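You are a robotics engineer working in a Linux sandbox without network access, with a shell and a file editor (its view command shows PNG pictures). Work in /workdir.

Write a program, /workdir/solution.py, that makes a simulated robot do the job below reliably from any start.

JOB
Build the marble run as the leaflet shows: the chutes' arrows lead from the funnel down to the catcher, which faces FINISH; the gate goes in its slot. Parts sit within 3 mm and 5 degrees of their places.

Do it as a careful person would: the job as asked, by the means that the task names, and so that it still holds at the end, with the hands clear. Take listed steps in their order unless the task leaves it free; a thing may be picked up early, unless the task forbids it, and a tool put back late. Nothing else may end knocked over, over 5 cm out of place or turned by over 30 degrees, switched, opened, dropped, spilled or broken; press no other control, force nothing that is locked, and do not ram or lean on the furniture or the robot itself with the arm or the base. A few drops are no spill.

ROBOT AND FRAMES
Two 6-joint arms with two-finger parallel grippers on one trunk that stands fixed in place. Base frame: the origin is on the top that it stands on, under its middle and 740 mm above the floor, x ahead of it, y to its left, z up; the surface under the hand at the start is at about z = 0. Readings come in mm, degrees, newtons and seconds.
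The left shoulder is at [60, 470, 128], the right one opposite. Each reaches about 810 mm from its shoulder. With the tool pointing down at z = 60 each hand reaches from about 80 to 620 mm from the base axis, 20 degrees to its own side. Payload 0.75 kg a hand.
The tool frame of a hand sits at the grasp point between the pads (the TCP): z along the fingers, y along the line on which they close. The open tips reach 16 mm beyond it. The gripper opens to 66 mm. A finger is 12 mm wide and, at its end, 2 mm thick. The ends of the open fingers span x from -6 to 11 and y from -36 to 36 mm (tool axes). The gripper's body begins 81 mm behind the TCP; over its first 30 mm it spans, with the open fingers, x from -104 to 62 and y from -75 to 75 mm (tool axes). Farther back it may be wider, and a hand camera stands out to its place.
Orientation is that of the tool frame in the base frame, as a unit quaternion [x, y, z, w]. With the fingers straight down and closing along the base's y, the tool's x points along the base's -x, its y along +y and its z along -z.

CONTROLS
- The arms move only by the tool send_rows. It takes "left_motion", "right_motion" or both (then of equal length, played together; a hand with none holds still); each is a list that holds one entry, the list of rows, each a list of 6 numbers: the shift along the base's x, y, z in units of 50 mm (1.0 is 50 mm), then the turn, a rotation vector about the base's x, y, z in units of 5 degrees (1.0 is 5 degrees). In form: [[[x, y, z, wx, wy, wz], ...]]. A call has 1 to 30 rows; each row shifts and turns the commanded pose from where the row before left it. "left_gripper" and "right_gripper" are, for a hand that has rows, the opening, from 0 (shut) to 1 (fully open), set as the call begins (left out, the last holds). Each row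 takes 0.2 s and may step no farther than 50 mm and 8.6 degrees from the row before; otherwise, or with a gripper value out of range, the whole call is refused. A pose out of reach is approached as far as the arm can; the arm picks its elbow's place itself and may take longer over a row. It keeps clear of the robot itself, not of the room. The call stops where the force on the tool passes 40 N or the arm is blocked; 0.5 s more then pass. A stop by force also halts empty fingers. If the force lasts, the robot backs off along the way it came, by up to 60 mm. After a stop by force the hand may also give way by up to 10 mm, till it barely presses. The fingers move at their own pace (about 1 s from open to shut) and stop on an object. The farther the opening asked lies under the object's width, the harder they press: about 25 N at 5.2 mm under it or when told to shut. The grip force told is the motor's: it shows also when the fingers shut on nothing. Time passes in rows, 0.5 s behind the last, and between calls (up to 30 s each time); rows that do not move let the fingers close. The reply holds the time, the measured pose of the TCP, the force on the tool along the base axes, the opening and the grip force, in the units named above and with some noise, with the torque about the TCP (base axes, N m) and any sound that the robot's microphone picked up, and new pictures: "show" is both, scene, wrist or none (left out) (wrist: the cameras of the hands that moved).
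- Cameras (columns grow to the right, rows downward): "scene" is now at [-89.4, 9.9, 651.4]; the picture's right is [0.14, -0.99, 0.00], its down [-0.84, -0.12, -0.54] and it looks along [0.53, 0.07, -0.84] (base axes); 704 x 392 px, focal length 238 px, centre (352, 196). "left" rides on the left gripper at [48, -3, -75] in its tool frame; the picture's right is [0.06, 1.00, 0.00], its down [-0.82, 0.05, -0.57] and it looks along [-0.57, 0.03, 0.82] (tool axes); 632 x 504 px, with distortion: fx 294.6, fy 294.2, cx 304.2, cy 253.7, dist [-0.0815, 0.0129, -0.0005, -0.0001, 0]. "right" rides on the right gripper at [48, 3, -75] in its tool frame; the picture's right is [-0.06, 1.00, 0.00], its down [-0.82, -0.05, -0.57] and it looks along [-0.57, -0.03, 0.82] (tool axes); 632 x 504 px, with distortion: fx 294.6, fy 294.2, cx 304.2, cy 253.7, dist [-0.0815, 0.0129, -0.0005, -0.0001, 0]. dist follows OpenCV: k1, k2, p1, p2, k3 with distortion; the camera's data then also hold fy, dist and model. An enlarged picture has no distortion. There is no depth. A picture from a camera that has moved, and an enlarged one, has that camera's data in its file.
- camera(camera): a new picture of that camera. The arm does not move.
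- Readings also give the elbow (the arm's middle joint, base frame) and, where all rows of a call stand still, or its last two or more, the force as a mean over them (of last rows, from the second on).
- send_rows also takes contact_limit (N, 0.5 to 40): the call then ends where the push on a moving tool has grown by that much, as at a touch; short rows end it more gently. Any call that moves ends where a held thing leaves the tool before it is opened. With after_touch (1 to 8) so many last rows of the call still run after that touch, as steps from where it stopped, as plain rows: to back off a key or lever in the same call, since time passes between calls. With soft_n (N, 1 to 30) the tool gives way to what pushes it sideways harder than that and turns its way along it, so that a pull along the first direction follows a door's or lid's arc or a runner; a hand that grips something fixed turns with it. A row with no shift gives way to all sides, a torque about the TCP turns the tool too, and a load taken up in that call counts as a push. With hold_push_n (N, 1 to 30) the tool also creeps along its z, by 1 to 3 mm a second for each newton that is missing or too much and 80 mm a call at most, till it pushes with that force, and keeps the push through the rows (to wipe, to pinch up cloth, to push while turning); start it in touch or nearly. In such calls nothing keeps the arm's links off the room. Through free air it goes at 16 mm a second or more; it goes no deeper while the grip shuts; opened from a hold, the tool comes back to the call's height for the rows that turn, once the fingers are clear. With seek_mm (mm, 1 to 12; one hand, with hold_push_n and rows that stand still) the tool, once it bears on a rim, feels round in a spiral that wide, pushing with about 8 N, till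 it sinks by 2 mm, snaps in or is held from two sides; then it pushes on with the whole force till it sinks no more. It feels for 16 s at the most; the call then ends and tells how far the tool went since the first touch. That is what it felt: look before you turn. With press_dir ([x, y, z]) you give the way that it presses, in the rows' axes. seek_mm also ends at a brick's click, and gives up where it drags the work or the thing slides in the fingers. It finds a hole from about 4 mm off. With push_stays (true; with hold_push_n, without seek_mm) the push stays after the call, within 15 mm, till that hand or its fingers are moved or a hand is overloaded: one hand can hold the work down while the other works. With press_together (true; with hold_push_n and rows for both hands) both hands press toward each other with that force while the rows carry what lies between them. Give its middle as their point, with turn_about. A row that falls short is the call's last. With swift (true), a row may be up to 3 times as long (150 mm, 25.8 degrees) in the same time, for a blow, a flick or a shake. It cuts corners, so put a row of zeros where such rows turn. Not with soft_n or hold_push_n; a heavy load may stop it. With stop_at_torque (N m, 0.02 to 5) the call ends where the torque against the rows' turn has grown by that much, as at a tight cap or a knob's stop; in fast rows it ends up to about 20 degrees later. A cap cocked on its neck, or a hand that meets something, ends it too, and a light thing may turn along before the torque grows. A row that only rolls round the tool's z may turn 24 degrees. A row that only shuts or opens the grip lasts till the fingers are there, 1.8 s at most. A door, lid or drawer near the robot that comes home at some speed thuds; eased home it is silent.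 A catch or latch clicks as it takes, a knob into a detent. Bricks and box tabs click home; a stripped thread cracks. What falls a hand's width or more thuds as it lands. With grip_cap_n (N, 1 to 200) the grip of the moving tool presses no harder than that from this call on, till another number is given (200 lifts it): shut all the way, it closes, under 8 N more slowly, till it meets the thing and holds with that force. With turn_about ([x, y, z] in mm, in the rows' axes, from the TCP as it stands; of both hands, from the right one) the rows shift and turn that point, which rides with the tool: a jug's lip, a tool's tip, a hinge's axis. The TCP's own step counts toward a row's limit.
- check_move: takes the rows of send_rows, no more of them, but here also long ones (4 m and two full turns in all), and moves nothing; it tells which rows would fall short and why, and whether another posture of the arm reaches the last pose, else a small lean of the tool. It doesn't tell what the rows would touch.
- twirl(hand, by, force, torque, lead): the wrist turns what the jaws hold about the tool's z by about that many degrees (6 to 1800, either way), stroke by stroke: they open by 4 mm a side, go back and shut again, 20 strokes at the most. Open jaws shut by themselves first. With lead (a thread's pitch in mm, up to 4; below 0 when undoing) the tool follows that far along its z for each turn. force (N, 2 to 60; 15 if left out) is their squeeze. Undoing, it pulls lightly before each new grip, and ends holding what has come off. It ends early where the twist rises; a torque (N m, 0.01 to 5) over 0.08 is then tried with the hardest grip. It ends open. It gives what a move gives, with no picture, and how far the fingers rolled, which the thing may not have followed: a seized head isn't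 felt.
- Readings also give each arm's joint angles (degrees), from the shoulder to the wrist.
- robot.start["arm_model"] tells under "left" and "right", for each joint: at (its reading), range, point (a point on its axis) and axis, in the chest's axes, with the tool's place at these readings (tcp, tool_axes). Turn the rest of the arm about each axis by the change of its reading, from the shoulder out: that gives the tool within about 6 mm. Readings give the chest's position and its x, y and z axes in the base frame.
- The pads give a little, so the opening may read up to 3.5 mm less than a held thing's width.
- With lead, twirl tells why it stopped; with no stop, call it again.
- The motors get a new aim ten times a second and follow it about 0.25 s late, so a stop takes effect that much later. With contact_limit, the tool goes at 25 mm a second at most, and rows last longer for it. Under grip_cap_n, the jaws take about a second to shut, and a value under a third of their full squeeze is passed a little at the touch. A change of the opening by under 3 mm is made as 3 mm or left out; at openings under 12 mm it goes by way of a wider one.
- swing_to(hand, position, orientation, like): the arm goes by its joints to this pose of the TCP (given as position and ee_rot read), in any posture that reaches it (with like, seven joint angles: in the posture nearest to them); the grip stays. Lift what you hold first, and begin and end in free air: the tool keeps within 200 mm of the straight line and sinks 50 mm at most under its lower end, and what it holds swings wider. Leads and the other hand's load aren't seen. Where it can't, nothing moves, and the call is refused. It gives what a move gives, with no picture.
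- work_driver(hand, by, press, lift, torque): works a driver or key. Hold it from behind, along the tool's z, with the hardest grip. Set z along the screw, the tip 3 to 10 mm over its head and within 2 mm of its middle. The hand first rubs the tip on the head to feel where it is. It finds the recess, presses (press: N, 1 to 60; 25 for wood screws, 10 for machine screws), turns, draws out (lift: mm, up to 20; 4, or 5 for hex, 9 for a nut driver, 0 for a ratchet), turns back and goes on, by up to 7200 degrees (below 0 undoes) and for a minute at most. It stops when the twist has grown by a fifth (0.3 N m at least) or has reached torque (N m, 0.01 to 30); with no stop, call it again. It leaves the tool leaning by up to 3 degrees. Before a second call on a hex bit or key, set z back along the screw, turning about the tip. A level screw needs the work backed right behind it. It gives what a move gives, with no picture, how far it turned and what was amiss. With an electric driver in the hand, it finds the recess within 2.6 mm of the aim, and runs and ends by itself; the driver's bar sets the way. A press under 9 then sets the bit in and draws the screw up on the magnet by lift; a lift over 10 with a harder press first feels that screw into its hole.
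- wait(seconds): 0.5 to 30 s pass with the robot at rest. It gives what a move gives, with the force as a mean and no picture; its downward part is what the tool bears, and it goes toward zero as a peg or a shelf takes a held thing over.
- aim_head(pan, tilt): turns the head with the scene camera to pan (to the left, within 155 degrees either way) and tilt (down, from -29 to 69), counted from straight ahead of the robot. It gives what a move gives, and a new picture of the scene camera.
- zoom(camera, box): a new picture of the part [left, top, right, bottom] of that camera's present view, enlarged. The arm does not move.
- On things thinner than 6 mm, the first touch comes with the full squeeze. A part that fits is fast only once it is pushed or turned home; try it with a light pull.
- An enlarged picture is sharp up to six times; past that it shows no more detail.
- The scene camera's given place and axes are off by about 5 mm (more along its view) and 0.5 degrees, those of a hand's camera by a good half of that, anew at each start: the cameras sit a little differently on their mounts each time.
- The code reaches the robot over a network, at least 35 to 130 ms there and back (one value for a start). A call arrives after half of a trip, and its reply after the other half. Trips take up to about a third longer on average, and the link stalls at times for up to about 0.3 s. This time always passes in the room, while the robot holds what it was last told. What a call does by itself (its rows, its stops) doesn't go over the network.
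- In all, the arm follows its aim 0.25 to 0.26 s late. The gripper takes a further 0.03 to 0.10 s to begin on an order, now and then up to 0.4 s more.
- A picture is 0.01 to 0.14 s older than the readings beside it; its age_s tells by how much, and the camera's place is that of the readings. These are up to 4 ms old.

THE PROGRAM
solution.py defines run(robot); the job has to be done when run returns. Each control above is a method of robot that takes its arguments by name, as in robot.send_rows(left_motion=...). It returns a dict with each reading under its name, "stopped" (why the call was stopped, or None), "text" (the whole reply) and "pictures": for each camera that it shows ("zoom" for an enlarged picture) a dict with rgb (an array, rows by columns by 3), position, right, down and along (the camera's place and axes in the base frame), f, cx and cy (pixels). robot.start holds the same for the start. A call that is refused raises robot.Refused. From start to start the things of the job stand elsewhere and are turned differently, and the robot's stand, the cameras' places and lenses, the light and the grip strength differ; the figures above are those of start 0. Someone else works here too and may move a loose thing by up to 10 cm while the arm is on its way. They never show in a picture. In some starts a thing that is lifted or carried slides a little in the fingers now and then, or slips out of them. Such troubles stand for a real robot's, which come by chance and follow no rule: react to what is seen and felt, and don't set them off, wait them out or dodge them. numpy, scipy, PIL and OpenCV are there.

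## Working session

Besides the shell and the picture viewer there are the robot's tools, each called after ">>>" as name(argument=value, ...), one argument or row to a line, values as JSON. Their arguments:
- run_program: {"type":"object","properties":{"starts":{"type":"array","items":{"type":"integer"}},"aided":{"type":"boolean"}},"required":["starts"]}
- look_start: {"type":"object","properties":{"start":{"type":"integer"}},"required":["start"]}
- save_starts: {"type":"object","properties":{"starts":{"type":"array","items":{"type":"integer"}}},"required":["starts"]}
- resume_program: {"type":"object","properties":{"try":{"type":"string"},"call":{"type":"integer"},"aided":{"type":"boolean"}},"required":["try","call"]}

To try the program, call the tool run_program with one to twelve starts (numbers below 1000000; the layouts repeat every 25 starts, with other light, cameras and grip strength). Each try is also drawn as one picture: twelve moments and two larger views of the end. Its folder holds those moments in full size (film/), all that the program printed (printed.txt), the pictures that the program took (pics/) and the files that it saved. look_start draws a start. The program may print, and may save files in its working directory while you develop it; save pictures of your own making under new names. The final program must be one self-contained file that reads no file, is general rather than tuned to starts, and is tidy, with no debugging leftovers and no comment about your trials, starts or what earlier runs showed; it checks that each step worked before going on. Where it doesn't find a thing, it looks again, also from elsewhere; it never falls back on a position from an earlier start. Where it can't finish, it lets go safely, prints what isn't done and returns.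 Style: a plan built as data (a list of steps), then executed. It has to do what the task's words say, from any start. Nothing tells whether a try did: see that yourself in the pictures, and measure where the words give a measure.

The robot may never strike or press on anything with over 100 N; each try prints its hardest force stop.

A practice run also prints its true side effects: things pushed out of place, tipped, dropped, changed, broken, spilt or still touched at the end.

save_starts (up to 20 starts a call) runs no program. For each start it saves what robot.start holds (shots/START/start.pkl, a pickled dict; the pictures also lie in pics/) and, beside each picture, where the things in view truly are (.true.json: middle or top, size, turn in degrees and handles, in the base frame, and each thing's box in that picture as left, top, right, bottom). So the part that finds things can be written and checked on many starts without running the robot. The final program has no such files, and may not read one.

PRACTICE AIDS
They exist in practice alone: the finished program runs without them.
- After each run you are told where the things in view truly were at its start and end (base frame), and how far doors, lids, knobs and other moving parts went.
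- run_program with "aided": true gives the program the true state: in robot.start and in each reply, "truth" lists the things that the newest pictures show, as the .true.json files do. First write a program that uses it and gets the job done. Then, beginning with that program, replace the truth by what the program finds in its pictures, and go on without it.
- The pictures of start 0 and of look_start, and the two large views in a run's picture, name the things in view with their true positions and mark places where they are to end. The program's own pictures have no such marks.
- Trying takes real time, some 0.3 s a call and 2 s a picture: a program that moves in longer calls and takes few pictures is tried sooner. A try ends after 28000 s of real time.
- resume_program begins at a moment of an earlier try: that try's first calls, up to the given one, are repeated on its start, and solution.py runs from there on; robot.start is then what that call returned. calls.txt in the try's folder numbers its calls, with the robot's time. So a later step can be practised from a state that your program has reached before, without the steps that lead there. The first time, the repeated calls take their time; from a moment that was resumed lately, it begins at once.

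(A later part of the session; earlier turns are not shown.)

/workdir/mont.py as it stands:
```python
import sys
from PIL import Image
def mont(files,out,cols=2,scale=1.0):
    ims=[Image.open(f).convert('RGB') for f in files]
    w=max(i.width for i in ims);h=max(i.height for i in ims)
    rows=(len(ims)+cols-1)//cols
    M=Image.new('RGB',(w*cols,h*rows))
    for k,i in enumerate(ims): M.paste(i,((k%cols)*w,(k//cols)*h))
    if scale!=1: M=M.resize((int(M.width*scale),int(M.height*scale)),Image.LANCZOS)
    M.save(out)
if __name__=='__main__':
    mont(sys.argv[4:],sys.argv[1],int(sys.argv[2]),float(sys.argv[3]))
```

```bash
cd /workdir; grep -E "cmd" runs/006_start14/printed.txt | head -36 | sed 's/None.*//' ; ls runs/006_start14 runs/006_start14/pics | grep -v json | tr '\n' ' '; cd runs/006_start14/pics; python3 ../../../mont.py /workdir/pics/m1.png 2 1 $(ls *left.png | sed -n '2p;10p;14p;15p') $(ls *zoom.png | sed -n 2,3p)
```

```text
 t 2.6 cmd [285. 120. 200.] err [ 0.7  3.2 -0.6] [0.1 0.2 0.5] F [-5.2, 6.6, -3.0] q [56.9, 10.8, 0.0, 81.6, 0.2, 87.8, 7.2] 
 t 4.0 cmd [285. 120. 200.] err [ 1.   2.4 -0.6] [-0.   0.3  0.1] F [-4.2, 6.5, -2.8] q [56.9, 11.0, 0.0, 81.4, 0.2, 87.9, 7.0] 
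 t 5.3 cmd [285. 120. 200.] err [ 1.   2.2 -0.4] [-0.1  0.2  0.1] F [-4.4, 6.9, -2.7] q [56.9, 11.0, 0.0, 81.3, 0.2, 87.9, 7.0] 
 t 6.3 cmd [270. 120. 150.] err [ 1.9  0.7 -0.6] [-0.   0.3 -0.1] F [2.3, -3.6, 2.5] q [58.7, 11.0, 0.0, 90.9, 0.2, 78.3, 8.4] 
ax0 t 7.1 cmd [271.5 120.  150. ] err [ 0.2  0.5 -1.6] [-0.   0.3 -0.1] F [2.3, -3.2, 2.9] q [58.7, 11.0, 0.0, 91.1, 0.2, 77.9, 8.5] 
ax0 t 7.9 cmd [273. 120. 150.] err [-1.1  0.7 -1.8] [-0.   0.3 -0.2] F [-2.4, 1.4, -0.1] q [58.6, 11.0, 0.0, 91.2, 0.2, 77.9, 8.4] 
ax0 t 8.7 cmd [274.5 120.  150. ] err [-2.3  0.8 -1.8] [-0.   0.3 -0.2] F [-2.3, 1.3, 0.8] q [58.6, 11.0, 0.0, 91.2, 0.2, 77.9, 8.3] 
ax0 t 9.5 cmd [276. 120. 150.] err [-1.8  1.9 -1.7] [-0.   0.3 -0.2] F [-3.6, 4.1, -1.0] q [58.3, 11.0, 0.0, 91.1, 0.2, 77.9, 8.0] 
ax0 t 10.2 cmd [277.5 120.  150. ] err [-2.8  2.1 -1.7] [-0.   0.3 -0.2] F [-4.5, 5.8, -2.3] q [58.2, 11.0, 0.0, 91.1, 0.2, 77.9, 7.9] 
ax0 t 11.0 cmd [279. 120. 150.] err [-2.2  1.6 -2.1] [-0.   0.3 -0.2] F [-4.9, 7.1, -2.5] q [58.0, 11.3, 0.0, 90.8, 0.2, 78.0, 7.7] 
 t 11.8 cmd [279. 120. 150.] err [-2.   1.5 -1.9] [-0.2  0.2 -0.2] F [-4.4, 6.6, -2.5] q [58.0, 11.3, 0.0, 90.7, 0.2, 78.0, 7.7] 
ax0 t 12.6 cmd [277.5 120.  150. ] err [-0.4  1.4 -1.8] [-0.2  0.2 -0.2] F [-4.3, 5.6, -1.9] q [58.0, 11.3, 0.0, 90.7, 0.2, 78.0, 7.7] 
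ax0 t 13.4 cmd [276. 120. 150.] err [ 0.6  1.1 -1.7] [-0.2  0.2 -0.2] F [-2.1, 2.9, -0.7] q [58.1, 11.4, 0.0, 90.7, 0.2, 78.0, 7.8] 
ax0 t 14.2 cmd [274.5 120.  150. ] err [ 1.2  0.3 -1.8] [-0.2  0.2 -0.2] F [0.6, -1.4, 1.4] q [58.2, 11.4, 0.0, 90.7, 0.2, 78.0, 8.0] 
ax0 t 14.9 cmd [273. 120. 150.] err [ 1.6 -0.3 -1.8] [-0.1  0.2 -0.1] F [1.9, -1.8, 1.0] q [58.4, 11.4, 0.0, 90.7, 0.2, 78.0, 8.1] 
ax0 t 15.7 cmd [271.5 120.  150. ] err [ 1.3  0.4 -3.6] [ 0.1  0.3 -0.1] F [3.4, -5.3, 2.2] q [58.6, 11.3, 0.0, 91.0, 0.2, 78.0, 8.3] 
ax0 t 16.5 cmd [270. 120. 150.] err [ 1.7  0.7 -4.6] [ 0.2  0.5 -0.2] F [3.2, -5.1, 1.3] q [58.7, 11.3, 0.0, 91.2, 0.2, 77.9, 8.5] 
 t 17.3 cmd [270. 120. 150.] err [ 1.4  0.9 -5.2] [ 0.3  0.5 -0.2] F [3.1, -4.0, 2.7] q [58.7, 11.3, 0.0, 91.3, 0.2, 77.9, 8.5] 
ax1 t 18.1 cmd [270.  121.5 150. ] err [ 1.2 -0.2 -5.6] [ 0.5  0.5 -0.1] F [3.0, -4.5, 1.4] q [58.7, 11.3, 0.0, 91.4, 0.2, 77.9, 8.5] 
ax1 t 18.9 cmd [270. 123. 150.] err [ 0.   0.1 -7.8] [ 0.7  0.8 -0.1] F [4.4, -6.7, 1.4] q [58.7, 11.3, 0.0, 91.9, 0.2, 77.8, 8.5] 
ax1 t 19.6 cmd [270.  124.5 150. ] err [-0.4 -0.9 -8.9] [ 0.9  0.7 -0.1] F [4.4, -8.2, 1.1] q [58.7, 11.3, 0.0, 92.1, 0.2, 77.8, 8.5] 
ax1 t 20.4 cmd [270. 126. 150.] err [-0.5 -1.4 -9.5] [ 1.   0.8 -0.2] F [4.1, -8.2, 0.9] q [58.7, 11.3, 0.0, 92.3, 0.2, 77.8, 8.4] 
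ax1 t 21.2 cmd [270.  127.5 150. ] err [-0.7 -1.2 -9.9] [ 1.1  0.9 -0.2] F [3.9, -9.3, 2.1] q [58.5, 11.0, 0.0, 92.7, 0.2, 77.7, 8.3] 
ax1 t 22.0 cmd [270. 129. 150.] err [ -0.9  -1.1 -10. ] [ 1.1  0.9 -0.2] F [4.8, -9.1, 2.0] q [58.4, 10.8, 0.0, 93.1, 0.2, 77.6, 8.2] 
 t 22.7 cmd [270. 129. 150.] err [ -0.9  -1.  -10.1] [ 1.1  0.9 -0.2] F [4.0, -7.5, 1.7] q [58.4, 10.7, 0.0, 93.1, 0.2, 77.6, 8.2] 
ax1 t 23.5 cmd [270.  127.5 150. ] err [ -0.8   0.4 -10.1] [ 1.   0.8 -0.2] F [2.9, -5.1, 1.4] q [58.4, 10.7, 0.0, 93.1, 0.2, 77.5, 8.2] 
ax1 t 24.3 cmd [270. 126. 150.] err [ -0.8   1.9 -10. ] [ 1.   0.8 -0.1] F [1.5, -2.3, -0.2] q [58.4, 10.7, 0.0, 93.2, 0.2, 77.5, 8.2] 
ax1 t 25.1 cmd [270.  124.5 150. ] err [-0.8  3.3 -9.9] [ 0.9  0.9 -0.1] F [0.0, 1.0, -2.3] q [58.4, 10.7, 0.0, 93.1, 0.2, 77.5, 8.2] 
ax1 t 25.9 cmd [270. 123. 150.] err [-1.1  3.7 -8.7] [ 0.7  0.8 -0.1] F [-2.8, 3.6, -3.3] q [58.6, 10.7, 0.0, 93.0, 0.3, 77.5, 8.4] 
ax1 t 26.7 cmd [270.  121.5 150. ] err [-0.6  3.6 -6.6] [ 0.5  0.5 -0.1] F [-2.6, 5.2, -3.0] q [58.6, 10.7, 0.0, 92.6, 0.3, 77.5, 8.4] 
ax1 t 27.4 cmd [270. 120. 150.] err [-0.8  3.6 -5.1] [ 0.2  0.5 -0.1] F [-2.9, 5.2, -3.7] q [58.7, 10.7, 0.0, 92.3, 0.3, 77.5, 8.5] 
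 t 28.2 cmd [270. 120. 150.] err [-0.8  3.4 -4.9] [ 0.2  0.4 -0.1] F [-3.1, 6.1, -2.4] q [58.7, 10.7, 0.0, 92.2, 0.3, 77.5, 8.5] 
ax2 t 29.0 cmd [270.  120.  151.5] err [-0.9  2.6 -5. ] [ 0.2  0.4 -0.1] F [-3.4, 5.6, -4.5] q [58.8, 10.7, 0.0, 91.9, 0.3, 77.9, 8.6] 
ax2 t 29.8 cmd [270. 120. 153.] err [-0.8  2.6 -4.9] [ 0.2  0.5 -0.1] F [-3.5, 5.9, -3.5] q [58.8, 10.7, 0.0, 91.6, 0.3, 78.2, 8.6] 
ax2 t 30.6 cmd [270.  120.  154.5] err [-0.7  2.6 -6.1] [ 0.2  0.5 -0.1] F [-2.8, 5.6, -2.9] q [58.8, 10.7, 0.0, 91.6, 0.3, 78.2, 8.6] 
ax2 t 31.4 cmd [270. 120. 156.] err [-0.7  2.3 -6. ] [ 0.2  0.5 -0.1] F [-2.4, 5.0, -3.6] q [58.8, 10.7, 0.0, 91.3, 0.3, 78.6, 8.6] 
runs/006_start14: calls.txt film film.png log.pkl pics printed.txt solution.py  runs/006_start14/pics: 000_left.png 000_right.png 000_scene.png 001_left.png 005_left.png 013_left.png 021_left.png 029_left.png 037_left.png 045_left.png 053_left.png 054_left.png 055_left.png 057_left.png 058_left.png 059_left.png 061_left.png 064_scene.png 065_zoom.png 066_zoom.png 067_zoom.png 
```

View /workdir/pics/m1.png

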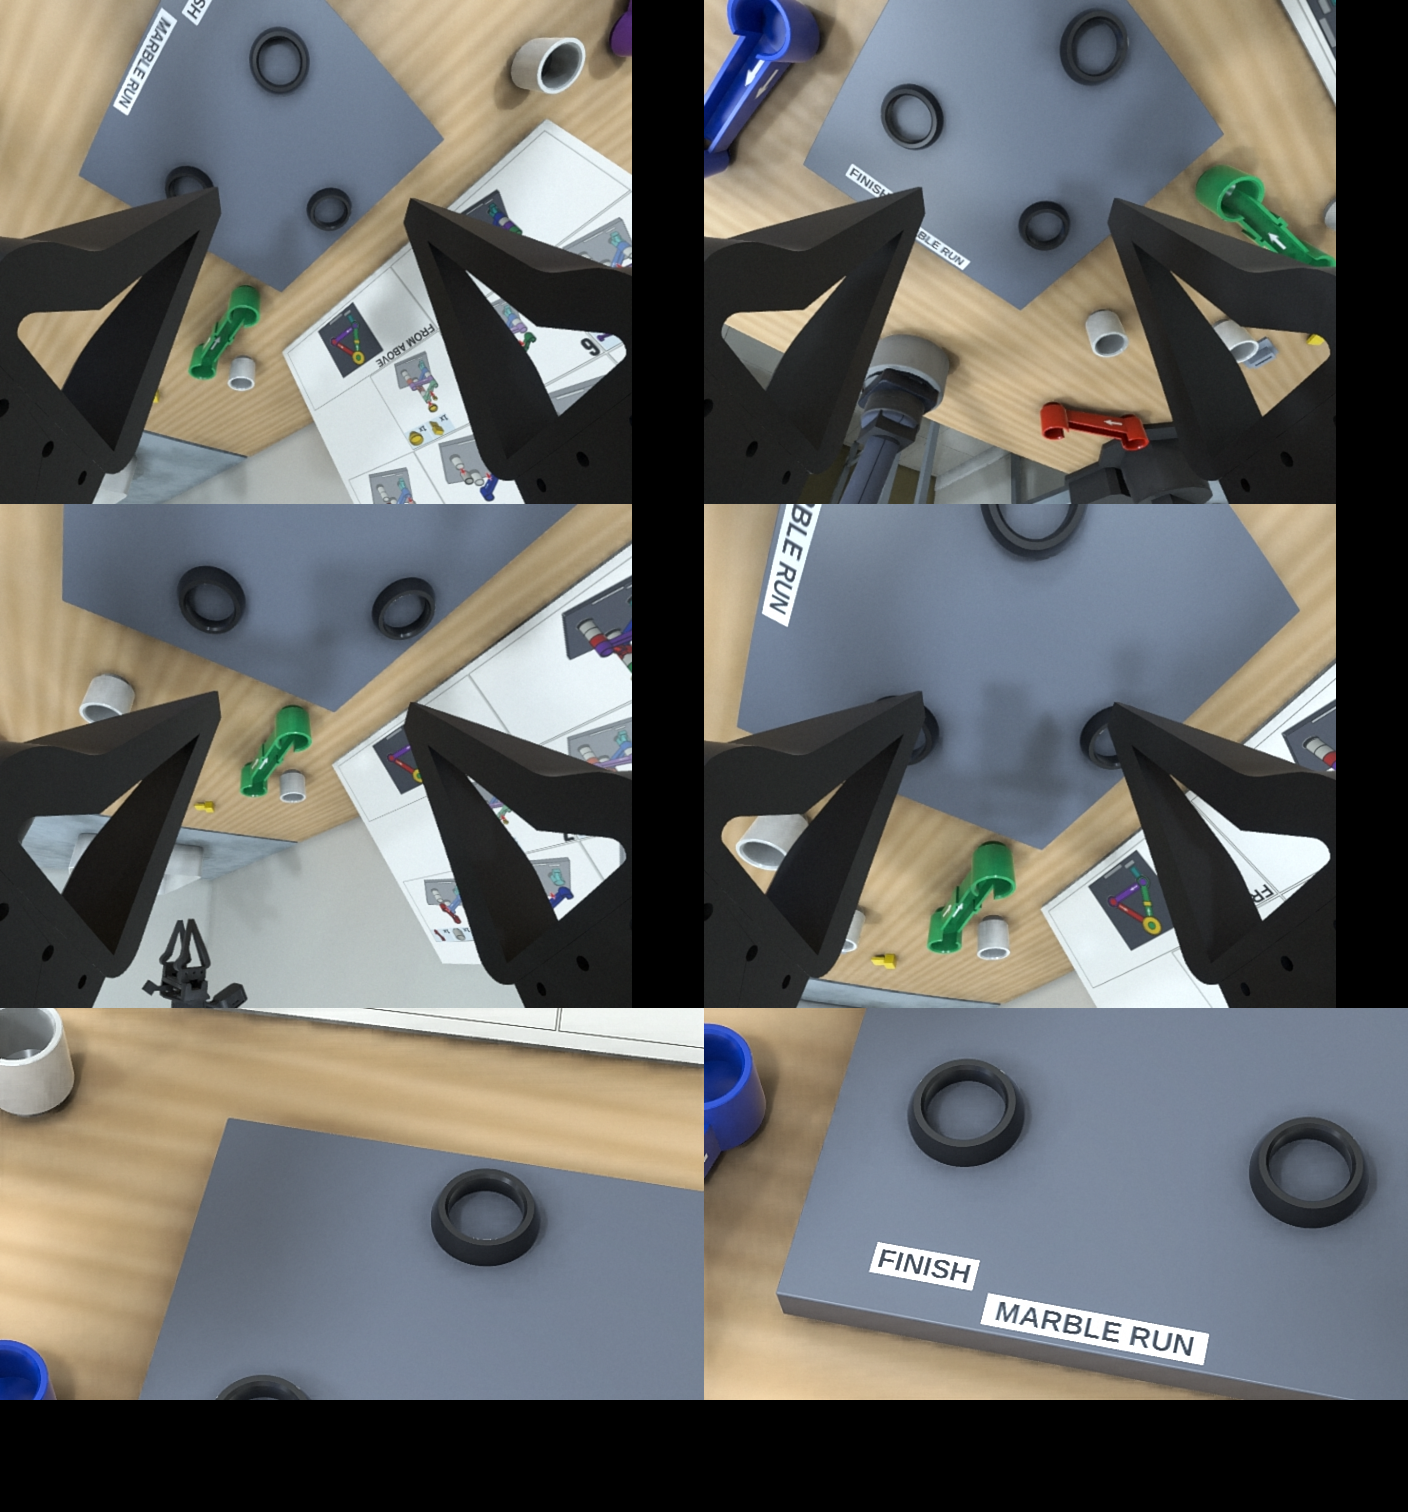

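```bash
cd /workdir; cat > kin.py <<'E'
import numpy as np
from scipy.spatial.transform import Rotation as Rot
UPPER,FORE,HAND,KINK=305.94,300.0,200.0,np.arctan2(60,300)
def rz(a): c,s=np.cos(a),np.sin(a); return np.array([[c,-s,0],[s,c,0],[0,0,1.]])
def ry(a): c,s=np.cos(a),np.sin(a); return np.array([[c,0,s],[0,1.,0],[-s,0,c]])
SH={'left':np.array([60,470,128.]),'right':np.array([60,-470,128.])}
def fk(h,q):
    q=np.radians(q); W=rz(q[0])
    p=SH[h]+W@ry(q[1]+KINK)[:,2]*UPPER
    F=W@ry(q[1]+q[2]); p=p+F[:,2]*FORE
    R=F@rz(q[3])@ry(q[4])@rz(q[5])
    return p+R[:,2]*HAND,R
def ik(h,p,R):
    w=np.array(p)-R[:,2]*HAND-SH[h]
    q0=np.arctan2(w[1],w[0]); r=np.hypot(w[0],w[1]); d=np.linalg.norm(w)
    if d>=UPPER+FORE: return None
    a=np.arccos((UPPER**2+d*d-FORE**2)/(2*UPPER*d)); b=np.arccos((UPPER**2+FORE**2-d*d)/(2*UPPER*FORE))
    q1=np.arctan2(r,w[2])-a-KINK; q2=np.pi-b+KINK
    M=(rz(q0)@ry(q1+q2)).T@R
    q4=np.arccos(np.clip(M[2,2],-1,1)); q3=np.arctan2(M[1,2],M[0,2]); q5=np.arctan2(M[2,1],-M[2,0])
    return np.degrees([q0,q1,q2,q3,q4,q5])
def readq(h,r):
    q=np.array(r[h+'_joint angles'])[[0,1,3,4,5,6]]
    return q*([-1,1,1,-1,1,-1] if h=='left' else 1)
E
python3 - <<'E'
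import pickle,numpy as np
from kin import *
np.set_printoptions(precision=2,suppress=True,linewidth=200)
L=pickle.load(open('runs/006_start14/log.pkl','rb'))
prev=None
for i,e in enumerate(L):
    r=e['r'];h=e['h']
    qc=ik(h,e['p'],Rot.from_quat(e['R']).as_matrix())
    qr=ik(h,r[h+'_position'],Rot.from_quat(r[h+'_ee_rot']).as_matrix())
    qj=readq(h,r)
    if i<3: print('chk',qr-qj, fk(h,qj)[0]-r[h+'_position'])
    if prev is not None and (i<32 or i>43): print(i,'dc',qc-prev[0],'dq',qr-prev[1],'c-q',qc-qr)
    prev=qc,qr
E
```

```text
chk [ 0.02 -0.09  0.03  0.08  0.06 -0.14] [-0.09 -0.56 -0.52]
chk [ 0.04 -0.17  0.05 -0.02 -0.05  0.05] [-0.05 -0.29 -0.92]
1 dc [0. 0. 0. 0. 0. 0.] dq [ 0.02  0.12 -0.17 -0.1  -0.01  0.38] c-q [-0.4   0.2  -0.39  0.22  0.06 -0.31]
chk [-0.01 -0.2   0.17  0.04 -0.13  0.  ] [ 0.16 -0.4  -0.6 ]
2 dc [0. 0. 0. 0. 0. 0.] dq [-0.04 -0.04  0.01  0.06 -0.07 -0.05] c-q [-0.36  0.23 -0.4   0.16  0.13 -0.27]
3 dc [-1.77 -0.35 10.11  0.   -9.77 -1.77] dq [-1.74  0.06  9.59 -0.07 -9.56 -1.55] c-q [-0.39 -0.18  0.13  0.23 -0.08 -0.49]
4 dc [ 0.18  0.14 -0.2   0.    0.06  0.18] dq [-0.04  0.05  0.12 -0.   -0.17 -0.04] c-q [-0.17 -0.09 -0.19  0.23  0.15 -0.27]
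5 dc [ 0.18  0.14 -0.2   0.    0.06  0.18] dq [ 0.04 -0.    0.05  0.   -0.04  0.14] c-q [-0.03  0.06 -0.44  0.23  0.25 -0.23]
6 dc [ 0.18  0.15 -0.2   0.    0.06  0.18] dq [ 0.04  0.01 -0.02  0.    0.01  0.04] c-q [ 0.11  0.2  -0.63  0.23  0.3  -0.1 ]
7 dc [ 0.18  0.15 -0.21  0.    0.06  0.18] dq [ 0.32  0.02 -0.04  0.    0.03  0.32] c-q [-0.03  0.33 -0.79  0.23  0.33 -0.24]
8 dc [ 0.18  0.15 -0.21  0.    0.06  0.18] dq [ 0.07  0.02 -0.02  0.    0.01  0.07] c-q [ 0.07  0.46 -0.97  0.23  0.39 -0.14]
9 dc [ 0.18  0.15 -0.21  0.    0.06  0.18] dq [ 0.21  0.3  -0.34  0.    0.04  0.21] c-q [ 0.03  0.3  -0.84  0.23  0.4  -0.17]
10 dc [0. 0. 0. 0. 0. 0.] dq [ 0.03 -0.08  0.07 -0.03 -0.15  0.04] c-q [ 0.    0.38 -0.9   0.26  0.55 -0.21]
11 dc [-0.18 -0.15  0.21  0.   -0.06 -0.18] dq [ 0.    0.02 -0.05  0.    0.03  0.  ] c-q [-0.18  0.21 -0.65  0.26  0.46 -0.39]
12 dc [-0.18 -0.15  0.21  0.   -0.06 -0.18] dq [-0.08 -0.01 -0.01  0.    0.02 -0.08] c-q [-0.28  0.07 -0.43  0.26  0.39 -0.49]
13 dc [-0.18 -0.15  0.21  0.   -0.06 -0.18] dq [-0.17  0.04 -0.04  0.   -0.   -0.17] c-q [-0.29 -0.12 -0.18  0.26  0.33 -0.5 ]
14 dc [-0.18 -0.15  0.2   0.   -0.06 -0.18] dq [-0.22  0.03 -0.04  0.1   0.07 -0.35] c-q [-0.25 -0.29  0.06  0.16  0.2  -0.33]
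15 dc [-0.18 -0.14  0.2   0.   -0.06 -0.18] dq [-0.15 -0.05  0.42 -0.03 -0.12 -0.14] c-q [-0.28 -0.39 -0.16  0.19  0.26 -0.37]
16 dc [-0.18 -0.14  0.2   0.   -0.06 -0.18] dq [-0.05  0.01  0.18 -0.13 -0.    0.08] c-q [-0.41 -0.55 -0.14  0.32  0.21 -0.64]
17 dc [0. 0. 0. 0. 0. 0.] dq [-0.07  0.01  0.11  0.1  -0.05 -0.09] c-q [-0.34 -0.55 -0.25  0.23  0.26 -0.55]
18 dc [ 0.11 -0.24  0.33  0.   -0.09  0.11] dq [-0.01  0.04  0.03  0.03  0.09 -0.12] c-q [-0.22 -0.83  0.06  0.19  0.07 -0.32]
19 dc [ 0.11 -0.24  0.33  0.   -0.09  0.11] dq [ 0.03 -0.08  0.55 -0.1  -0.12  0.06] c-q [-0.15 -0.99 -0.16  0.29  0.1  -0.27]
20 dc [ 0.11 -0.24  0.33  0.   -0.09  0.11] dq [-0.06 -0.03  0.26  0.1  -0.16 -0.08] c-q [ 0.02 -1.2  -0.09  0.2   0.17 -0.08]
21 dc [ 0.11 -0.24  0.33  0.   -0.09  0.11] dq [ 0.04 -0.04  0.17  0.03  0.02  0.14] c-q [ 0.09 -1.4   0.07  0.16  0.06 -0.11]
22 dc [ 0.11 -0.24  0.33  0.   -0.09  0.11] dq [ 0.13 -0.21  0.37 -0.06 -0.07  0.19] c-q [ 0.07 -1.43  0.02  0.22  0.04 -0.19]
23 dc [ 0.11 -0.24  0.32  0.   -0.09  0.11] dq [ 0.09 -0.27  0.39  0.   -0.12  0.09] c-q [ 0.08 -1.4  -0.04  0.22  0.07 -0.17]
24 dc [0. 0. 0. 0. 0. 0.] dq [ 0.01 -0.01  0.04  0.   -0.02  0.01] c-q [ 0.08 -1.39 -0.08  0.22  0.1  -0.18]
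25 dc [-0.11  0.24 -0.32  0.    0.09 -0.11] dq [-0.03 -0.04  0.05  0.06 -0.11 -0.09] c-q [-0.01 -1.11 -0.45  0.16  0.29 -0.2 ]
26 dc [-0.11  0.24 -0.33  0.    0.09 -0.11] dq [ 0.   -0.   -0.01 -0.    0.02 -0.1 ] c-q [-0.12 -0.87 -0.76  0.16  0.36 -0.21]
27 dc [-0.11  0.24 -0.33  0.    0.09 -0.11] dq [ 0.07  0.03 -0.06 -0.16  0.06  0.11] c-q [-0.3  -0.67 -1.03  0.32  0.39 -0.43]
28 dc [-0.11  0.24 -0.33  0.    0.09 -0.11] dq [-0.13 -0.07 -0.14  0.03 -0.04 -0.14] c-q [-0.28 -0.35 -1.22  0.29  0.52 -0.4 ]
29 dc [-0.11  0.24 -0.33  0.    0.09 -0.11] dq [-0.1  -0.02 -0.39  0.1   0.06 -0.13] c-q [-0.28 -0.1  -1.16  0.19  0.56 -0.38]
30 dc [-0.11  0.24 -0.33  0.    0.09 -0.11] dq [-0.07  0.01 -0.31 -0.13  0.08 -0.04] c-q [-0.32  0.13 -1.18  0.33  0.57 -0.45]
31 dc [0. 0. 0. 0. 0. 0.] dq [-0.05 -0.04  0.01  0.06 -0.07 -0.06] c-q [-0.28  0.17 -1.2   0.26  0.64 -0.39]
44 dc [ 0.    0.06  0.21  0.   -0.27 -0.  ] dq [-0.01  0.01  0.28 -0.   -0.29 -0.01] c-q [-0.2   0.09  0.07  0.29  0.03 -0.32]
45 dc [0. 0. 0. 0. 0. 0.] dq [-0.01  0.09 -0.11  0.03  0.18 -0.02] c-q [-0.2  -0.    0.18  0.26 -0.14 -0.3 ]
46 dc [ -0.98   7.63 -14.91   0.     7.28  89.02] dq [ -0.76   7.57 -14.19  -0.52   7.48  88.49] c-q [-0.42  0.05 -0.55  0.78 -0.34  0.22]
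47 dc [  0.   0.   0.   0.   0. -45.] dq [ -0.06   0.03  -0.12   0.08  -0.19 -44.09] c-q [-0.36  0.03 -0.43  0.71 -0.15 -0.69]
48 dc [  0.  -0.   0.   0.  -0. -90.] dq [ -0.4    0.09   0.21   0.86  -0.4  -90.35] c-q [ 0.04 -0.06 -0.64 -0.15  0.25 -0.34]
49 dc [  0.   0.   0.   0.   0. -45.] dq [ -0.24  -0.01  -0.3    0.48   0.8  -45.54] c-q [ 0.28 -0.05 -0.34 -0.63 -0.55  0.21]
50 dc [ -1.16 -15.39  24.95   3.35 -34.38  92.31] dq [ -1.12 -14.17  24.82   2.73 -34.94  92.1 ] c-q [ 0.24 -1.26 -0.21 -0.    0.    0.42]
51 dc [  1.16  17.98 -15.3   -3.35  22.14   2.69] dq [  1.4   15.78 -13.78  -3.46  21.29   3.27] c-q [-0.    0.94 -1.72  0.1   0.85 -0.16]
52 dc [ 46.6  -37.34  15.3    0.    22.04  -8.4 ] dq [ 46.42 -35.81  14.61   0.2   22.35  -8.51] c-q [ 0.18 -0.59 -1.04 -0.09  0.55 -0.06]
```

```bash
cd /workdir
cat > dev.py <<'E'
import json,cv2,numpy as np
from PIL import Image
def load(path):
    d=json.load(open(path.replace('.png','.json')))
    d={k:(np.array(v) if isinstance(v,list) else v) for k,v in d.items()}
    d['rgb']=np.array(Image.open(path).convert('RGB')); return d
def back(d,uv,z):
    uv=np.array(uv,float).reshape(-1,2)
    x=(uv-[d['cx'],d['cy']])/[d['f'],d.get('fy',d['f'])]
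    if 'dist' in d: x=cv2.undistortPoints(x.reshape(-1,1,2),np.eye(3),d['dist']).reshape(-1,2)
    r=x[:,:1]*d['right']+x[:,1:]*d['down']+d['along']
    return d['position']+r*((z-d['position'][2])/r[:,2:])
E
python3 - <<'E'
from dev import *
np.set_printoptions(precision=1,suppress=True)
d=load('runs/006_start14/pics/067_zoom.png')
print('corner',back(d,[(73,286)],20),back(d,[(78,306)],0))
print('A top',back(d,[(263,94),(213,94),(313,94)],31),'B top',back(d,[(610,153)],31))
print('labels',back(d,[(174,234),(276,252),(166,263),(284,286),(499,356)],20))
d=load('runs/006_start14/pics/066_zoom.png')
print('corner',back(d,[(229,110)],20),'C',back(d,[(486,199)],31))
E
```

```text
corner [[163.3 187.4  20. ]] [[164.1 188.8   0. ]]
A top [[248.7 138.   31. ]
 [244.8 156.2  31. ]
 [252.6 119.8  31. ]] B top [[250.9   7.7  31. ]]
labels [[190.8 157.5  20. ]
 [191.5 119.5  20. ]
 [179.  157.3  20. ]
 [179.  113.5  20. ]
 [168.6  33.2  20. ]]
corner [[392.3 189.2  20. ]] C [[361.5  74.8  31. ]]
```

```bash
cd /workdir; cat > vis0.py <<'E'
import numpy as np, cv2
from scipy.spatial import ConvexHull
from scipy.spatial.transform import Rotation as Rot
from scipy.ndimage import map_coordinates
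def pose(p=(0,0,0),R=np.eye(3)):
    T=np.eye(4);T[:3,:3]=R;T[:3,3]=p;return T
def inv(T): return pose(-T[:3,:3].T@T[:3,3],T[:3,:3].T)
def app(T,P): return np.asarray(P,float)@T[:3,:3].T+T[:3,3]
def twist(v): return pose(v[:3],Rot.from_rotvec(np.radians(v[3:])).as_matrix())
def untwist(T): return np.r_[T[:3,3],np.degrees(Rot.from_matrix(T[:3,:3]).as_rotvec())]
def yawed(p,deg): return pose(p,Rot.from_euler('z',deg,degrees=True).as_matrix())
class View:
    def __init__(s,d):
        s.rgb=d['rgb'];s.h,s.w=s.rgb.shape[:2]
        U,_,V=np.linalg.svd(np.array([d['right'],d['down'],d['along']]).T)
        s.T=pose(d['position'],U@V)
        s.f=np.array([d['f'],d.get('fy',d['f'])]);s.c=np.array([d['cx'],d['cy']])-.5
        s.dist=np.array(d.get('dist',np.zeros(5)),float)
        s.img=cv2.GaussianBlur(np.sqrt(s.rgb.astype(np.float32)+8)*16,(0,0),.7)
    def pix(s,P):
        z=np.maximum(P[:,2],1);x,y=P[:,0]/z,P[:,1]/z;k1,k2,p1,p2,k3=s.dist
        r=np.minimum(x*x+y*y,3);g=1+r*(k1+r*(k2+r*k3))
        return np.c_[x*g+2*p1*x*y+p2*(r+2*x*x),y*g+p1*(r+2*y*y)+2*p2*x*y]*s.f+s.c
class Shape:
    def __init__(s): s.P=[];s.D=[];s.solids=[];s.cones=[];s.tag=[]
    def line(s,a,b,step=2.,tag=''):
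        a,b=np.array(a,float),np.array(b,float);n=max(2,int(np.linalg.norm(b-a)/step))
        s.P+=list(a+np.outer((np.arange(n)+.5)/n,b-a));s.D+=[(b-a)/np.linalg.norm(b-a)]*n;s.tag+=[tag]*n
    def loop(s,pts,step=2.,tag=''):
        for a,b in zip(pts,pts[1:]+pts[:1]): s.line(a,b,step,tag)
    def circle(s,x,y,z,r,a0=0,a1=360,tag=''):
        n=int(np.radians(a1-a0)*r/2);a=np.radians(a0+(np.arange(n)+.5)/n*(a1-a0))
        s.P+=list(np.c_[x+r*np.cos(a),y+r*np.sin(a),z+0*a]);s.D+=list(np.c_[-np.sin(a),np.cos(a),0*a]);s.tag+=[tag]*n
    def solid(s,V):
        V=np.array(V,float);s.solids.append((np.unique(np.round(ConvexHull(V).equations,4),axis=0),V.mean(0),np.linalg.norm(V-V.mean(0),axis=1).max()))
    def cone(s,x,y,z0,r0,z1,r1,side=True,tag='side'):
        a=np.arange(24)*np.pi/12
        s.solid(np.r_[np.c_[x+r0*np.cos(a),y+r0*np.sin(a),z0+0*a],np.c_[x+r1*np.cos(a),y+r1*np.sin(a),z1+0*a]])
        if side:s.cones.append((x,y,z0,r0,z1,r1,tag))
    def box(s,lo,hi): s.solid([(x,y,z) for x in (lo[0],hi[0]) for y in (lo[1],hi[1]) for z in (lo[2],hi[2])])
    def edges(s,eye):
        P,D,tag=list(s.P),list(s.D),list(s.tag)
        for x,y,z0,r0,z1,r1,tg in s.cones:
            dx,dy=eye[0]-x,eye[1]-y;d=np.hypot(dx,dy);r=r0+(r1-r0)*(eye[2]-z0)/(z1-z0)
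            if d<=abs(r)+1: continue
            for sg in (-1,1):
                a=np.arctan2(dy,dx)+sg*np.arccos(r/d);u=np.array([np.cos(a),np.sin(a),0])
                A,B=np.array([x,y,z0])+r0*u,np.array([x,y,z1])+r1*u;n=max(2,int(np.linalg.norm(B-A)/2))
                P+=list(A+np.outer((np.arange(n)+.5)/n,B-A));D+=[(B-A)/np.linalg.norm(B-A)]*n;tag+=[tg]*n
        return np.array(P),np.array(D),np.array(tag)
    def hides(s,P,eye,grow=-.3):
        out=np.zeros(len(P),bool);d=eye-P;L2=(d*d).sum(1)
        for E,c,r in s.solids:
            t=np.clip(((c-P)*d).sum(1)/L2,0,1);k=np.flatnonzero(~out&(np.linalg.norm(P+t[:,None]*d-c,axis=1)<r+max(grow,0)))
            if not len(k): continue
            num=-(P[k]@E[:,:3].T+E[:,3]-grow);den=d[k]@E[:,:3].T;den[abs(den)<1e-9]=1e-9;t=num/den
            out[k]=np.maximum(np.where(den<0,t,0).max(1),0)<np.minimum(np.where(den>0,t,1).min(1),1)
        return out
def visible(v,shape,T,others=(),mask=None):
    """T: object in camera frame"""
    eye=inv(T)[:3,3];P,D,tag=shape.edges(eye);Pc=app(T,P);uv=v.pix(Pc)
    ok=(Pc[:,2]>10)&(uv>3).all(1)&(uv<[v.w-4,v.h-4]).all(1)&(np.hypot(Pc[:,0],Pc[:,1])<1.7*Pc[:,2])
    ok[ok]=~shape.hides(P[ok],eye)
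    for sh,To in others: ok[ok]=~sh.hides(app(inv(To),Pc[ok]),inv(To)[:3,3],1.5)
    if mask is not None: ok[ok]=~mask[uv[ok,1].astype(int),uv[ok,0].astype(int)]
    return P[ok],D[ok],tag[ok]
def normals(v,T,P,D):
    uv=v.pix(app(T,P));t=v.pix(app(T,P+.2*D))-uv;t/=np.linalg.norm(t,axis=1)[:,None]+1e-9
    return uv,np.c_[-t[:,1],t[:,0]]
def profile(v,uv,n,L,step=.5):
    s=np.arange(-L-1,L+1+step/2,step);t=np.c_[n[:,1],-n[:,0]];acc=0
    for o in (-1.5,0,1.5):
        X=(uv+o*t)[:,None]+s[None,:,None]*n[:,None];X=X.astype(np.float32)
        acc=acc+cv2.remap(v.img,X[...,0],X[...,1],cv2.INTER_CUBIC,borderMode=cv2.BORDER_REPLICATE)
    k=int(round(.5/step)) or 1
    g=(acc[:,2*k:]-acc[:,:-2*k])/3/(2*k*step)
    return s[k:-k],g
def match(v,uv,n,L):
    s,g=profile(v,uv,n,L);m=np.linalg.norm(g,axis=2)
    peak=(m[:,1:-1]>=m[:,:-2])&(m[:,1:-1]>m[:,2:])
    sc=np.where(peak,np.sqrt(m[:,1:-1])*np.exp(-.5*(s[1:-1]/(.7*L))**2),0);j=sc.argmax(1)+1;i=np.arange(len(j))
    a,b,c=m[i,j-1],m[i,j],m[i,j+1];off=s[j]+.5*np.clip(.5*(a-c)/np.minimum(a-2*b+c,-1e-6),-1,1)
    return off,np.where(sc.max(1)>0,b,0)
def fit(v,shape,T,others=(),mask=None,ranges=(8,5,3,2,2),sig=(20,20,20,10,10,10),T0=None):
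    T0=T if T0 is None else T0;x=untwist(inv(T0)@T);sig=np.array(sig,float)
    for L in ranges:
        T=T0@twist(x);P,D,tag=visible(v,shape,T,others,mask)
        if len(P)<10: return T,0,None
        uv,n=normals(v,T,P,D);off,m=match(v,uv,n,L)
        J=np.stack([((v.pix(app(T0@twist(x+e*.01),P))-uv)*n).sum(1)/.01 for e in np.eye(6)],1)
        w0=np.clip((m-1.5)/6,0,1);dx=np.zeros(6)
        for k in range(6):
            r=off-J@dx;c=max(.5,L*.5**(k*.6+1));w=w0/(1+(r/c)**2)**2
            H=(J.T*w)@J+np.diag(1/sig**2);dx=np.linalg.solve(H,(J.T*w)@off-x/sig**2)
        x=x+dx
    r=off-J@dx;good=(abs(r)<1)&(m>2.5)
    return T0@twist(x),good.mean(),dict(uv=uv+n*(J@dx)[:,None],hit=uv+n*off[:,None],good=good,r=r,tag=tag,cov=np.linalg.inv(H),P=P,n=n,m=m)
def draw(v,infos,k=2,box=None):
    im=cv2.resize(v.rgb,None,fx=k,fy=k,interpolation=cv2.INTER_CUBIC).copy()
    for I in infos:
        if I is None: continue
        for p,g in zip(I['uv'],I['good']): cv2.circle(im,tuple(int(x) for x in np.round((p+.5)*k-.5)),1,(0,255,0) if g else (255,0,255),-1)
    if box is not None: im=im[max(0,int(box[1]*k)):int(box[3]*k),max(0,int(box[0]*k)):int(box[2]*k)]
    return im
SOCK=[(-37.53,65),(-37.53,-65),(75.06,0)]
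def board(zt=20,ri=16.8,ro=19,rb=23):
    s=Shape();s.box((-115,-115,0),(115,115,zt));s.loop([(-115,-115,zt),(115,-115,zt),(115,115,zt),(-115,115,zt)],4,'plate')
    for x,y in SOCK:
        s.cone(x,y,zt,rb,31,ro,False);s.circle(x,y,31,ro,tag='ro');s.circle(x,y,31,ri,tag='ri');s.circle(x,y,zt,rb,tag='rb')
    return s
def darkmask(v):
    m=(cv2.GaussianBlur(v.rgb,(0,0),2).max(2)<75).astype(np.uint8);m[:180]=0
    m=cv2.morphologyEx(m,cv2.MORPH_OPEN,np.ones((15,15)));n,l,st,_=cv2.connectedComponentsWithStats(m)
    m=np.isin(l,[i for i in range(1,n) if st[i,4]>8000]).astype(np.uint8)
    return cv2.dilate(m,np.ones((25,25)))>0
def coarse(v,shape,T,R,mask=None,others=()):
    P,D,_=visible(v,shape,T,others,mask);uv,n=normals(v,T,P,D)
    im=cv2.GaussianBlur(v.img,(0,0),1.5);gx,gy=cv2.Sobel(im,-1,1,0)/8,cv2.Sobel(im,-1,0,1)/8
    S=np.zeros((2*R+1,2*R+1),np.float32);b=np.round(np.arctan2(n[:,1],n[:,0])/np.pi*8).astype(int)%8
    for k in range(8):
        a=k*np.pi/8;g=np.linalg.norm(gx*np.cos(a)+gy*np.sin(a),axis=2)-.7*np.linalg.norm(gy*np.cos(a)-gx*np.sin(a),axis=2)
        g=np.sqrt(np.clip(g,0,12)).astype(np.float32)
        if mask is not None:g[mask]=.5
        g=np.pad(cv2.GaussianBlur(cv2.dilate(g,np.ones((5,5))),(0,0),2),R,constant_values=.5)
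        for u,w in np.round(uv[b==k]).astype(int): S+=g[w:w+2*R+1,u:u+2*R+1]
    j=np.array(np.unravel_index(S.argmax(),S.shape))[::-1]-R
    m=(uv.mean(0)-v.c)/v.f;a=np.r_[m,1];c=np.r_[m+j/v.f,1]
    return pose(R=Rot.align_vectors([c],[a])[0].as_matrix())@T
E
cat > t1.py <<'E'
from vis0 import *;from dev import *;import glob,pickle
from kin import *
np.set_printoptions(precision=2,suppress=True,linewidth=200)
B=board();TB=pose((285,80,0));ims=[]
L=[e for e in pickle.load(open('runs/006_start14/log.pkl','rb')) if e['r']['pictures']]
for e in L:
    v=View(e['r']['pictures']['left']);m=darkmask(v)
    T=coarse(v,B,inv(v.T)@TB,50,m)
    T,q,I=fit(v,B,T,mask=m,ranges=(20,15,10,8,5,3,2,2),sig=(50,50,50,20,20,20))
    Tc=TB@inv(T);Tt=pose(e['r']['left_position'],Rot.from_quat(e['r']['left_ee_rot']).as_matrix())
    X=inv(Tt)@v.T;Ttrue=Tc@inv(X)
    qr=ik('left',Tt[:3,3],Tt[:3,:3])
    print(round(q,2),'q',np.round(qr),'dtcp',Ttrue[:3,3]-Tt[:3,3],'drot',untwist(Ttrue@inv(Tt))[3:],'dq',ik('left',Ttrue[:3,3],Ttrue[:3,:3])-qr,{str(t):round(float(np.median(I['r'][I['tag']==t])),2) for t in set(I['tag'])})
    ims.append(draw(v,[I],1))
Image.fromarray(np.vstack([np.hstack([ims[0],ims[1]]),np.hstack([ims[9],ims[12]])])).save('pics/m1.png')
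E
python3 t1.py
```

```text
0.62 q [-57.  11.  82.  -0.  88.  -7.] dtcp [-10.91 -11.35   3.04] drot [ 4.15 -5.53 -1.44] dq [-5.37  1.33 -2.16  6.83  1.85 -4.04] {'ri': -0.08, 'ro': 0.24, 'plate': -0.01, 'rb': -0.28}
0.53 q [-59.  11.  91.  -0.  78.  -9.] dtcp [ -2.2  -10.05   3.5 ] drot [ 3.47 -3.4  -2.46] dq [-3.22  2.13 -3.56  4.72  2.81 -1.57] {'ri': -0.36, 'ro': 0.06, 'plate': 0.03, 'rb': 0.1}
0.53 q [-58.  11.  91.  -0.  78.  -8.] dtcp [ -1.23 -10.9    4.29] drot [ 3.83 -2.76 -2.25] dq [-2.99  2.71 -4.57  4.36  3.8  -1.45] {'ri': -0.24, 'ro': 0.18, 'plate': -0.0, 'rb': -0.04}
0.52 q [-59.  11.  91.  -0.  78.  -8.] dtcp [-8.2  -8.64  0.  ] drot [ 3.25 -5.22 -2.55] dq [-4.57  0.83 -0.96  6.24  0.6  -3.35] {'ri': -0.26, 'ro': -0.07, 'plate': -0.0, 'rb': -0.06}
0.48 q [-58.  11.  93.  -0.  77.  -8.] dtcp [ -1.63 -11.7    5.05] drot [ 3.99 -2.6  -2.05] dq [-3.1   2.91 -4.94  4.24  4.26 -1.86] {'ri': -0.2, 'ro': 0.26, 'plate': 0.0, 'rb': -0.2}
0.49 q [-59.  11.  92.  -0.  77.  -9.] dtcp [-8.26 -9.08  0.09] drot [ 3.35 -5.18 -2.46] dq [-4.65  0.97 -1.17  6.26  0.8  -3.54] {'ri': -0.19, 'ro': -0.03, 'plate': -0.01, 'rb': -0.66}
0.53 q [-59.  11.  91.  -0.  79.  -9.] dtcp [-8.22 -9.08  0.45] drot [ 3.32 -5.18 -2.46] dq [-4.61  0.96 -1.22  6.19  0.83 -3.3 ] {'ri': -0.63, 'ro': 0.05, 'plate': -0.01, 'rb': -0.4}
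0.55 q [-59.  11.  91.  -0.  78.  -9.] dtcp [-2.49 -9.78  2.11] drot [ 3.25 -3.49 -2.58] dq [-3.22  1.97 -3.07  4.69  2.25 -1.47] {'ri': -0.47, 'ro': 0.17, 'plate': 0.05, 'rb': -0.35}
0.51 q [-60.  18.  77.  -1.  86.  80.] dtcp [-21.66   0.78  -1.13] drot [ 1.94 -9.58 -1.3 ] dq [-6.73 -3.92  6.45  9.56 -4.69 -6.8 ] {'ri': -0.07, 'ro': -0.09, 'plate': -0.33, 'rb': -0.23}
0.53 q [-60.  18.  77.  -1.  86.  36.] dtcp [ -6.92 -10.26   2.84] drot [ 4.87 -2.78 -2.11] dq [-3.49  3.29 -5.41  4.72  5.12 -1.55] {'ri': -0.3, 'ro': 0.15, 'plate': -0.26, 'rb': -0.58}
0.56 q [-60.  18.  77.   0.  85. -55.] dtcp [ -5.82 -18.4    3.08] drot [ 5.6  -4.45 -0.58] dq [-4.53  4.99 -7.96  6.41  6.11 -4.02] {'ri': -0.25, 'ro': 0.11, 'plate': -0.03, 'rb': -0.05}
0.61 q [ -60.   18.   77.    1.   86. -100.] dtcp [ 4.19 -2.94  4.3 ] drot [-0.24 -1.54 -1.59] dq [-0.27  0.17 -1.06  1.23 -0.1   1.23] {'ri': -0.43, 'ro': 0.07, 'plate': -0.0, 'rb': -0.89}
0.49 q [-61.   4. 101.   3.  51.  -8.] dtcp [-22.31 -21.36  -1.52] drot [ 5.12 -7.22  2.96] dq [ -9.16   3.39  -3.66  15.16   4.67 -16.65] {'ri': -0.13, 'ro': 0.11, 'plate': -0.3, 'rb': -0.17}
0.5 q [-60.  20.  88.  -0.  72.  -5.] dtcp [-6.75 -9.05 -1.22] drot [ 3.19 -4.82 -3.27] dq [-3.88  1.27 -1.55  6.    0.94 -2.36] {'ri': -0.31, 'ro': 0.1, 'plate': -0.18, 'rb': 0.36}
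```

View /workdir/pics/m1.png

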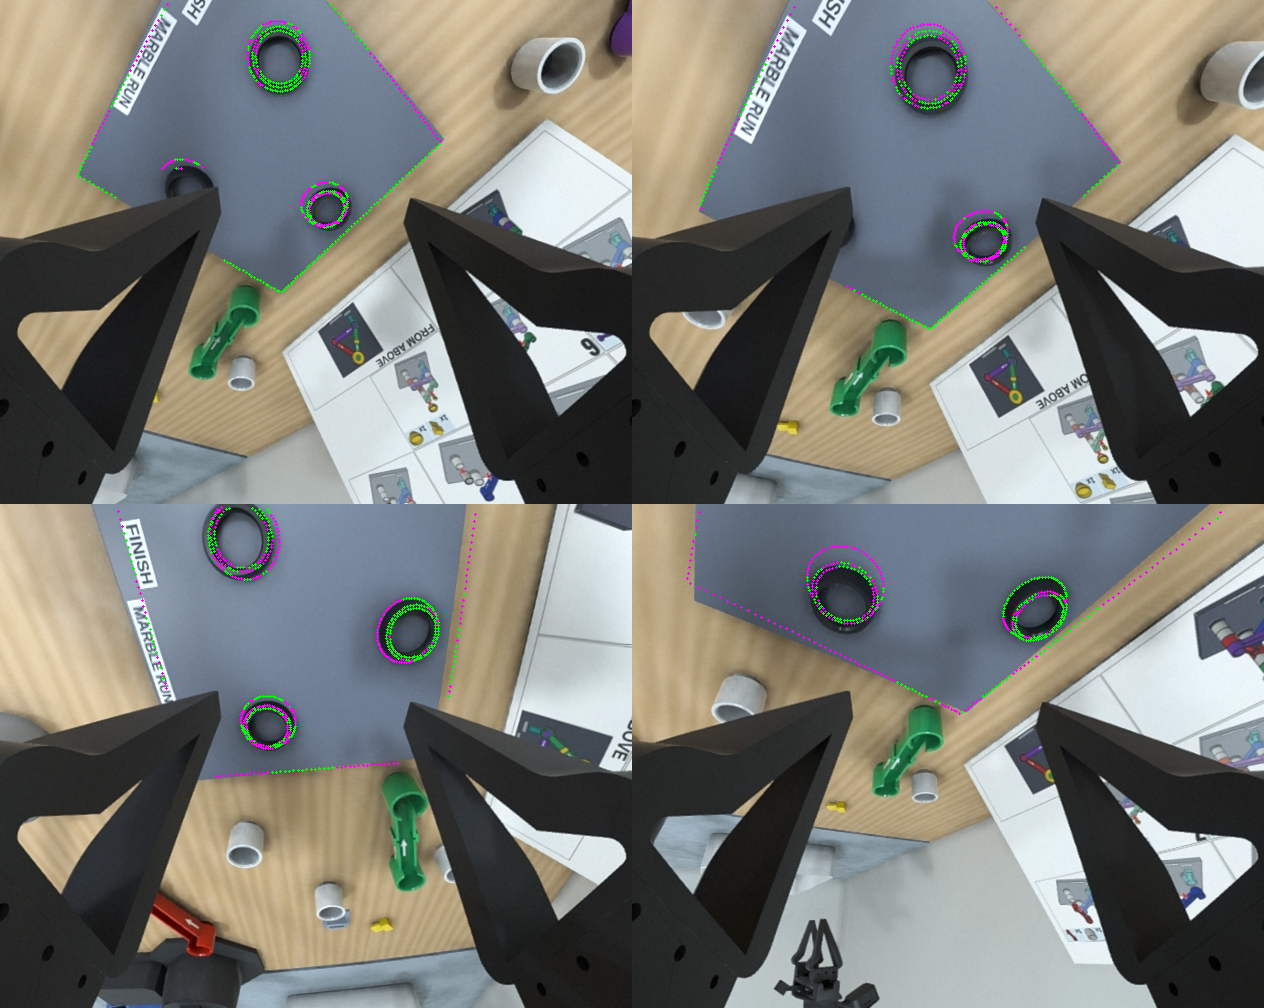

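```bash
cd /workdir; cat > solution.py <<'E'
import numpy as np, json, pickle
from scipy.spatial.transform import Rotation as Rot
LOG=[]
def down(yaw,tilt=0):
    return Rot.from_euler('z',yaw,degrees=True)*Rot.from_euler('y',-tilt,degrees=True)*Rot.from_quat([0,1,0,0])
class Arm:
    def __init__(s,robot,h):
        s.r=robot;s.h=h;s.last=robot.start
        s.p=np.array(robot.start[h+'_position'],float);s.R=Rot.from_quat(robot.start[h+'_ee_rot'])
    def go(s,p,R=None,step=30,still=0,tag='',**k):
        R=s.R if R is None else R
        d=np.array(p,float)-s.p; w=np.degrees((R*s.R.inv()).as_rotvec())
        n=max(1,int(np.ceil(max(np.linalg.norm(d)/step,np.linalg.norm(w)/8))))
        rows=[list(d/n/50)+list(w/n/5)]*n+[[0]*6]*still
        r=s.r.send_rows(**{s.h+'_motion':[rows]},**k)
        s.p=np.array(p,float);s.R=R;s.last=r
        e=np.array(r[s.h+'_position'])-s.p; er=np.degrees((Rot.from_quat(r[s.h+'_ee_rot'])*R.inv()).as_rotvec())
        print(tag,'t',r['clock'],'cmd',np.round(s.p,1),'err',np.round(e,1),np.round(er,1),r['stopped'],list(r['pictures']))
        LOG.append(dict(h=s.h,p=s.p,R=R.as_quat(),r={a:b for a,b in r.items()},tag=tag))
        return r
def zooms(robot,h,boxes):
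    for b in boxes: robot.zoom(camera=h,box=b)
def proj(c,p):
    d=np.array(p,float)-c['position']
    z=d@c['along']
    return c['cx']+c['f']*(d@c['right'])/z, c['cy']+c['f']*(d@c['down'])/z
def run(robot):
    L=Arm(robot,'left');R=Arm(robot,'right')
    def top(A,xy,yaw,z=100):
        u=np.array([np.cos(np.radians(yaw)),np.sin(np.radians(yaw))])
        A.go([A.p[0],A.p[1],max(A.p[2],130)])
        A.go([*(np.array(xy)+u*10),130],down(yaw,-5));A.go([*(np.array(xy)+u*10),z],down(yaw,-5),show='wrist')
        robot.zoom(camera=A.h,box=[185,0,425,190])
    def side(A,xy,yaw,dist=45):
        u=np.array([np.cos(np.radians(yaw)),np.sin(np.radians(yaw))])
        A.go([A.p[0],A.p[1],max(A.p[2],130)])
        A.go([*(np.array(xy)-u*dist),130],down(yaw,55));A.go([*(np.array(xy)-u*dist),52],down(yaw,55),show='wrist')
        robot.zoom(camera=A.h,box=[205,130,405,290])
    top(R,(379,-375),16,50); side(R,(379,-375),-59+180*0+60)
    top(R,(387,-142),8,130); robot.zoom(camera='right',box=[110,0,350,190]);robot.zoom(camera='right',box=[280,0,520,190])
    top(R,(387,-142),98,110); 
    side(R,(296,-256),42)
    R.go([R.p[0],R.p[1],150]); R.go([400,-470,200],down(0))
    top(L,(402,541),12,70); side(L,(402,541),0,60)
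    top(L,(235,564),21,80); side(L,(413,287),-28)
    top(L,(413,287),-28,70)
    top(L,(247.5,145),-60,70)
    L.go([L.p[0],L.p[1],150]); L.go([400,470,200],down(0))
    r=robot.aim_head(pan=12,tilt=58);c=r['pictures']['scene']
    for p in [(170,195,20),(170,-35,20),(400,195,20),(400,-35,20),(285,80,20)]:
        u,v=proj(c,p);u+=(352-u)*.45;v+=(proj(c,(285,80,20))[1]-v)*.45
        robot.zoom(camera='scene',box=[u-58,v-33,u+58,v+33])
    pickle.dump(LOG,open('log.pkl','wb'))
E
```

```text
(no output)
```

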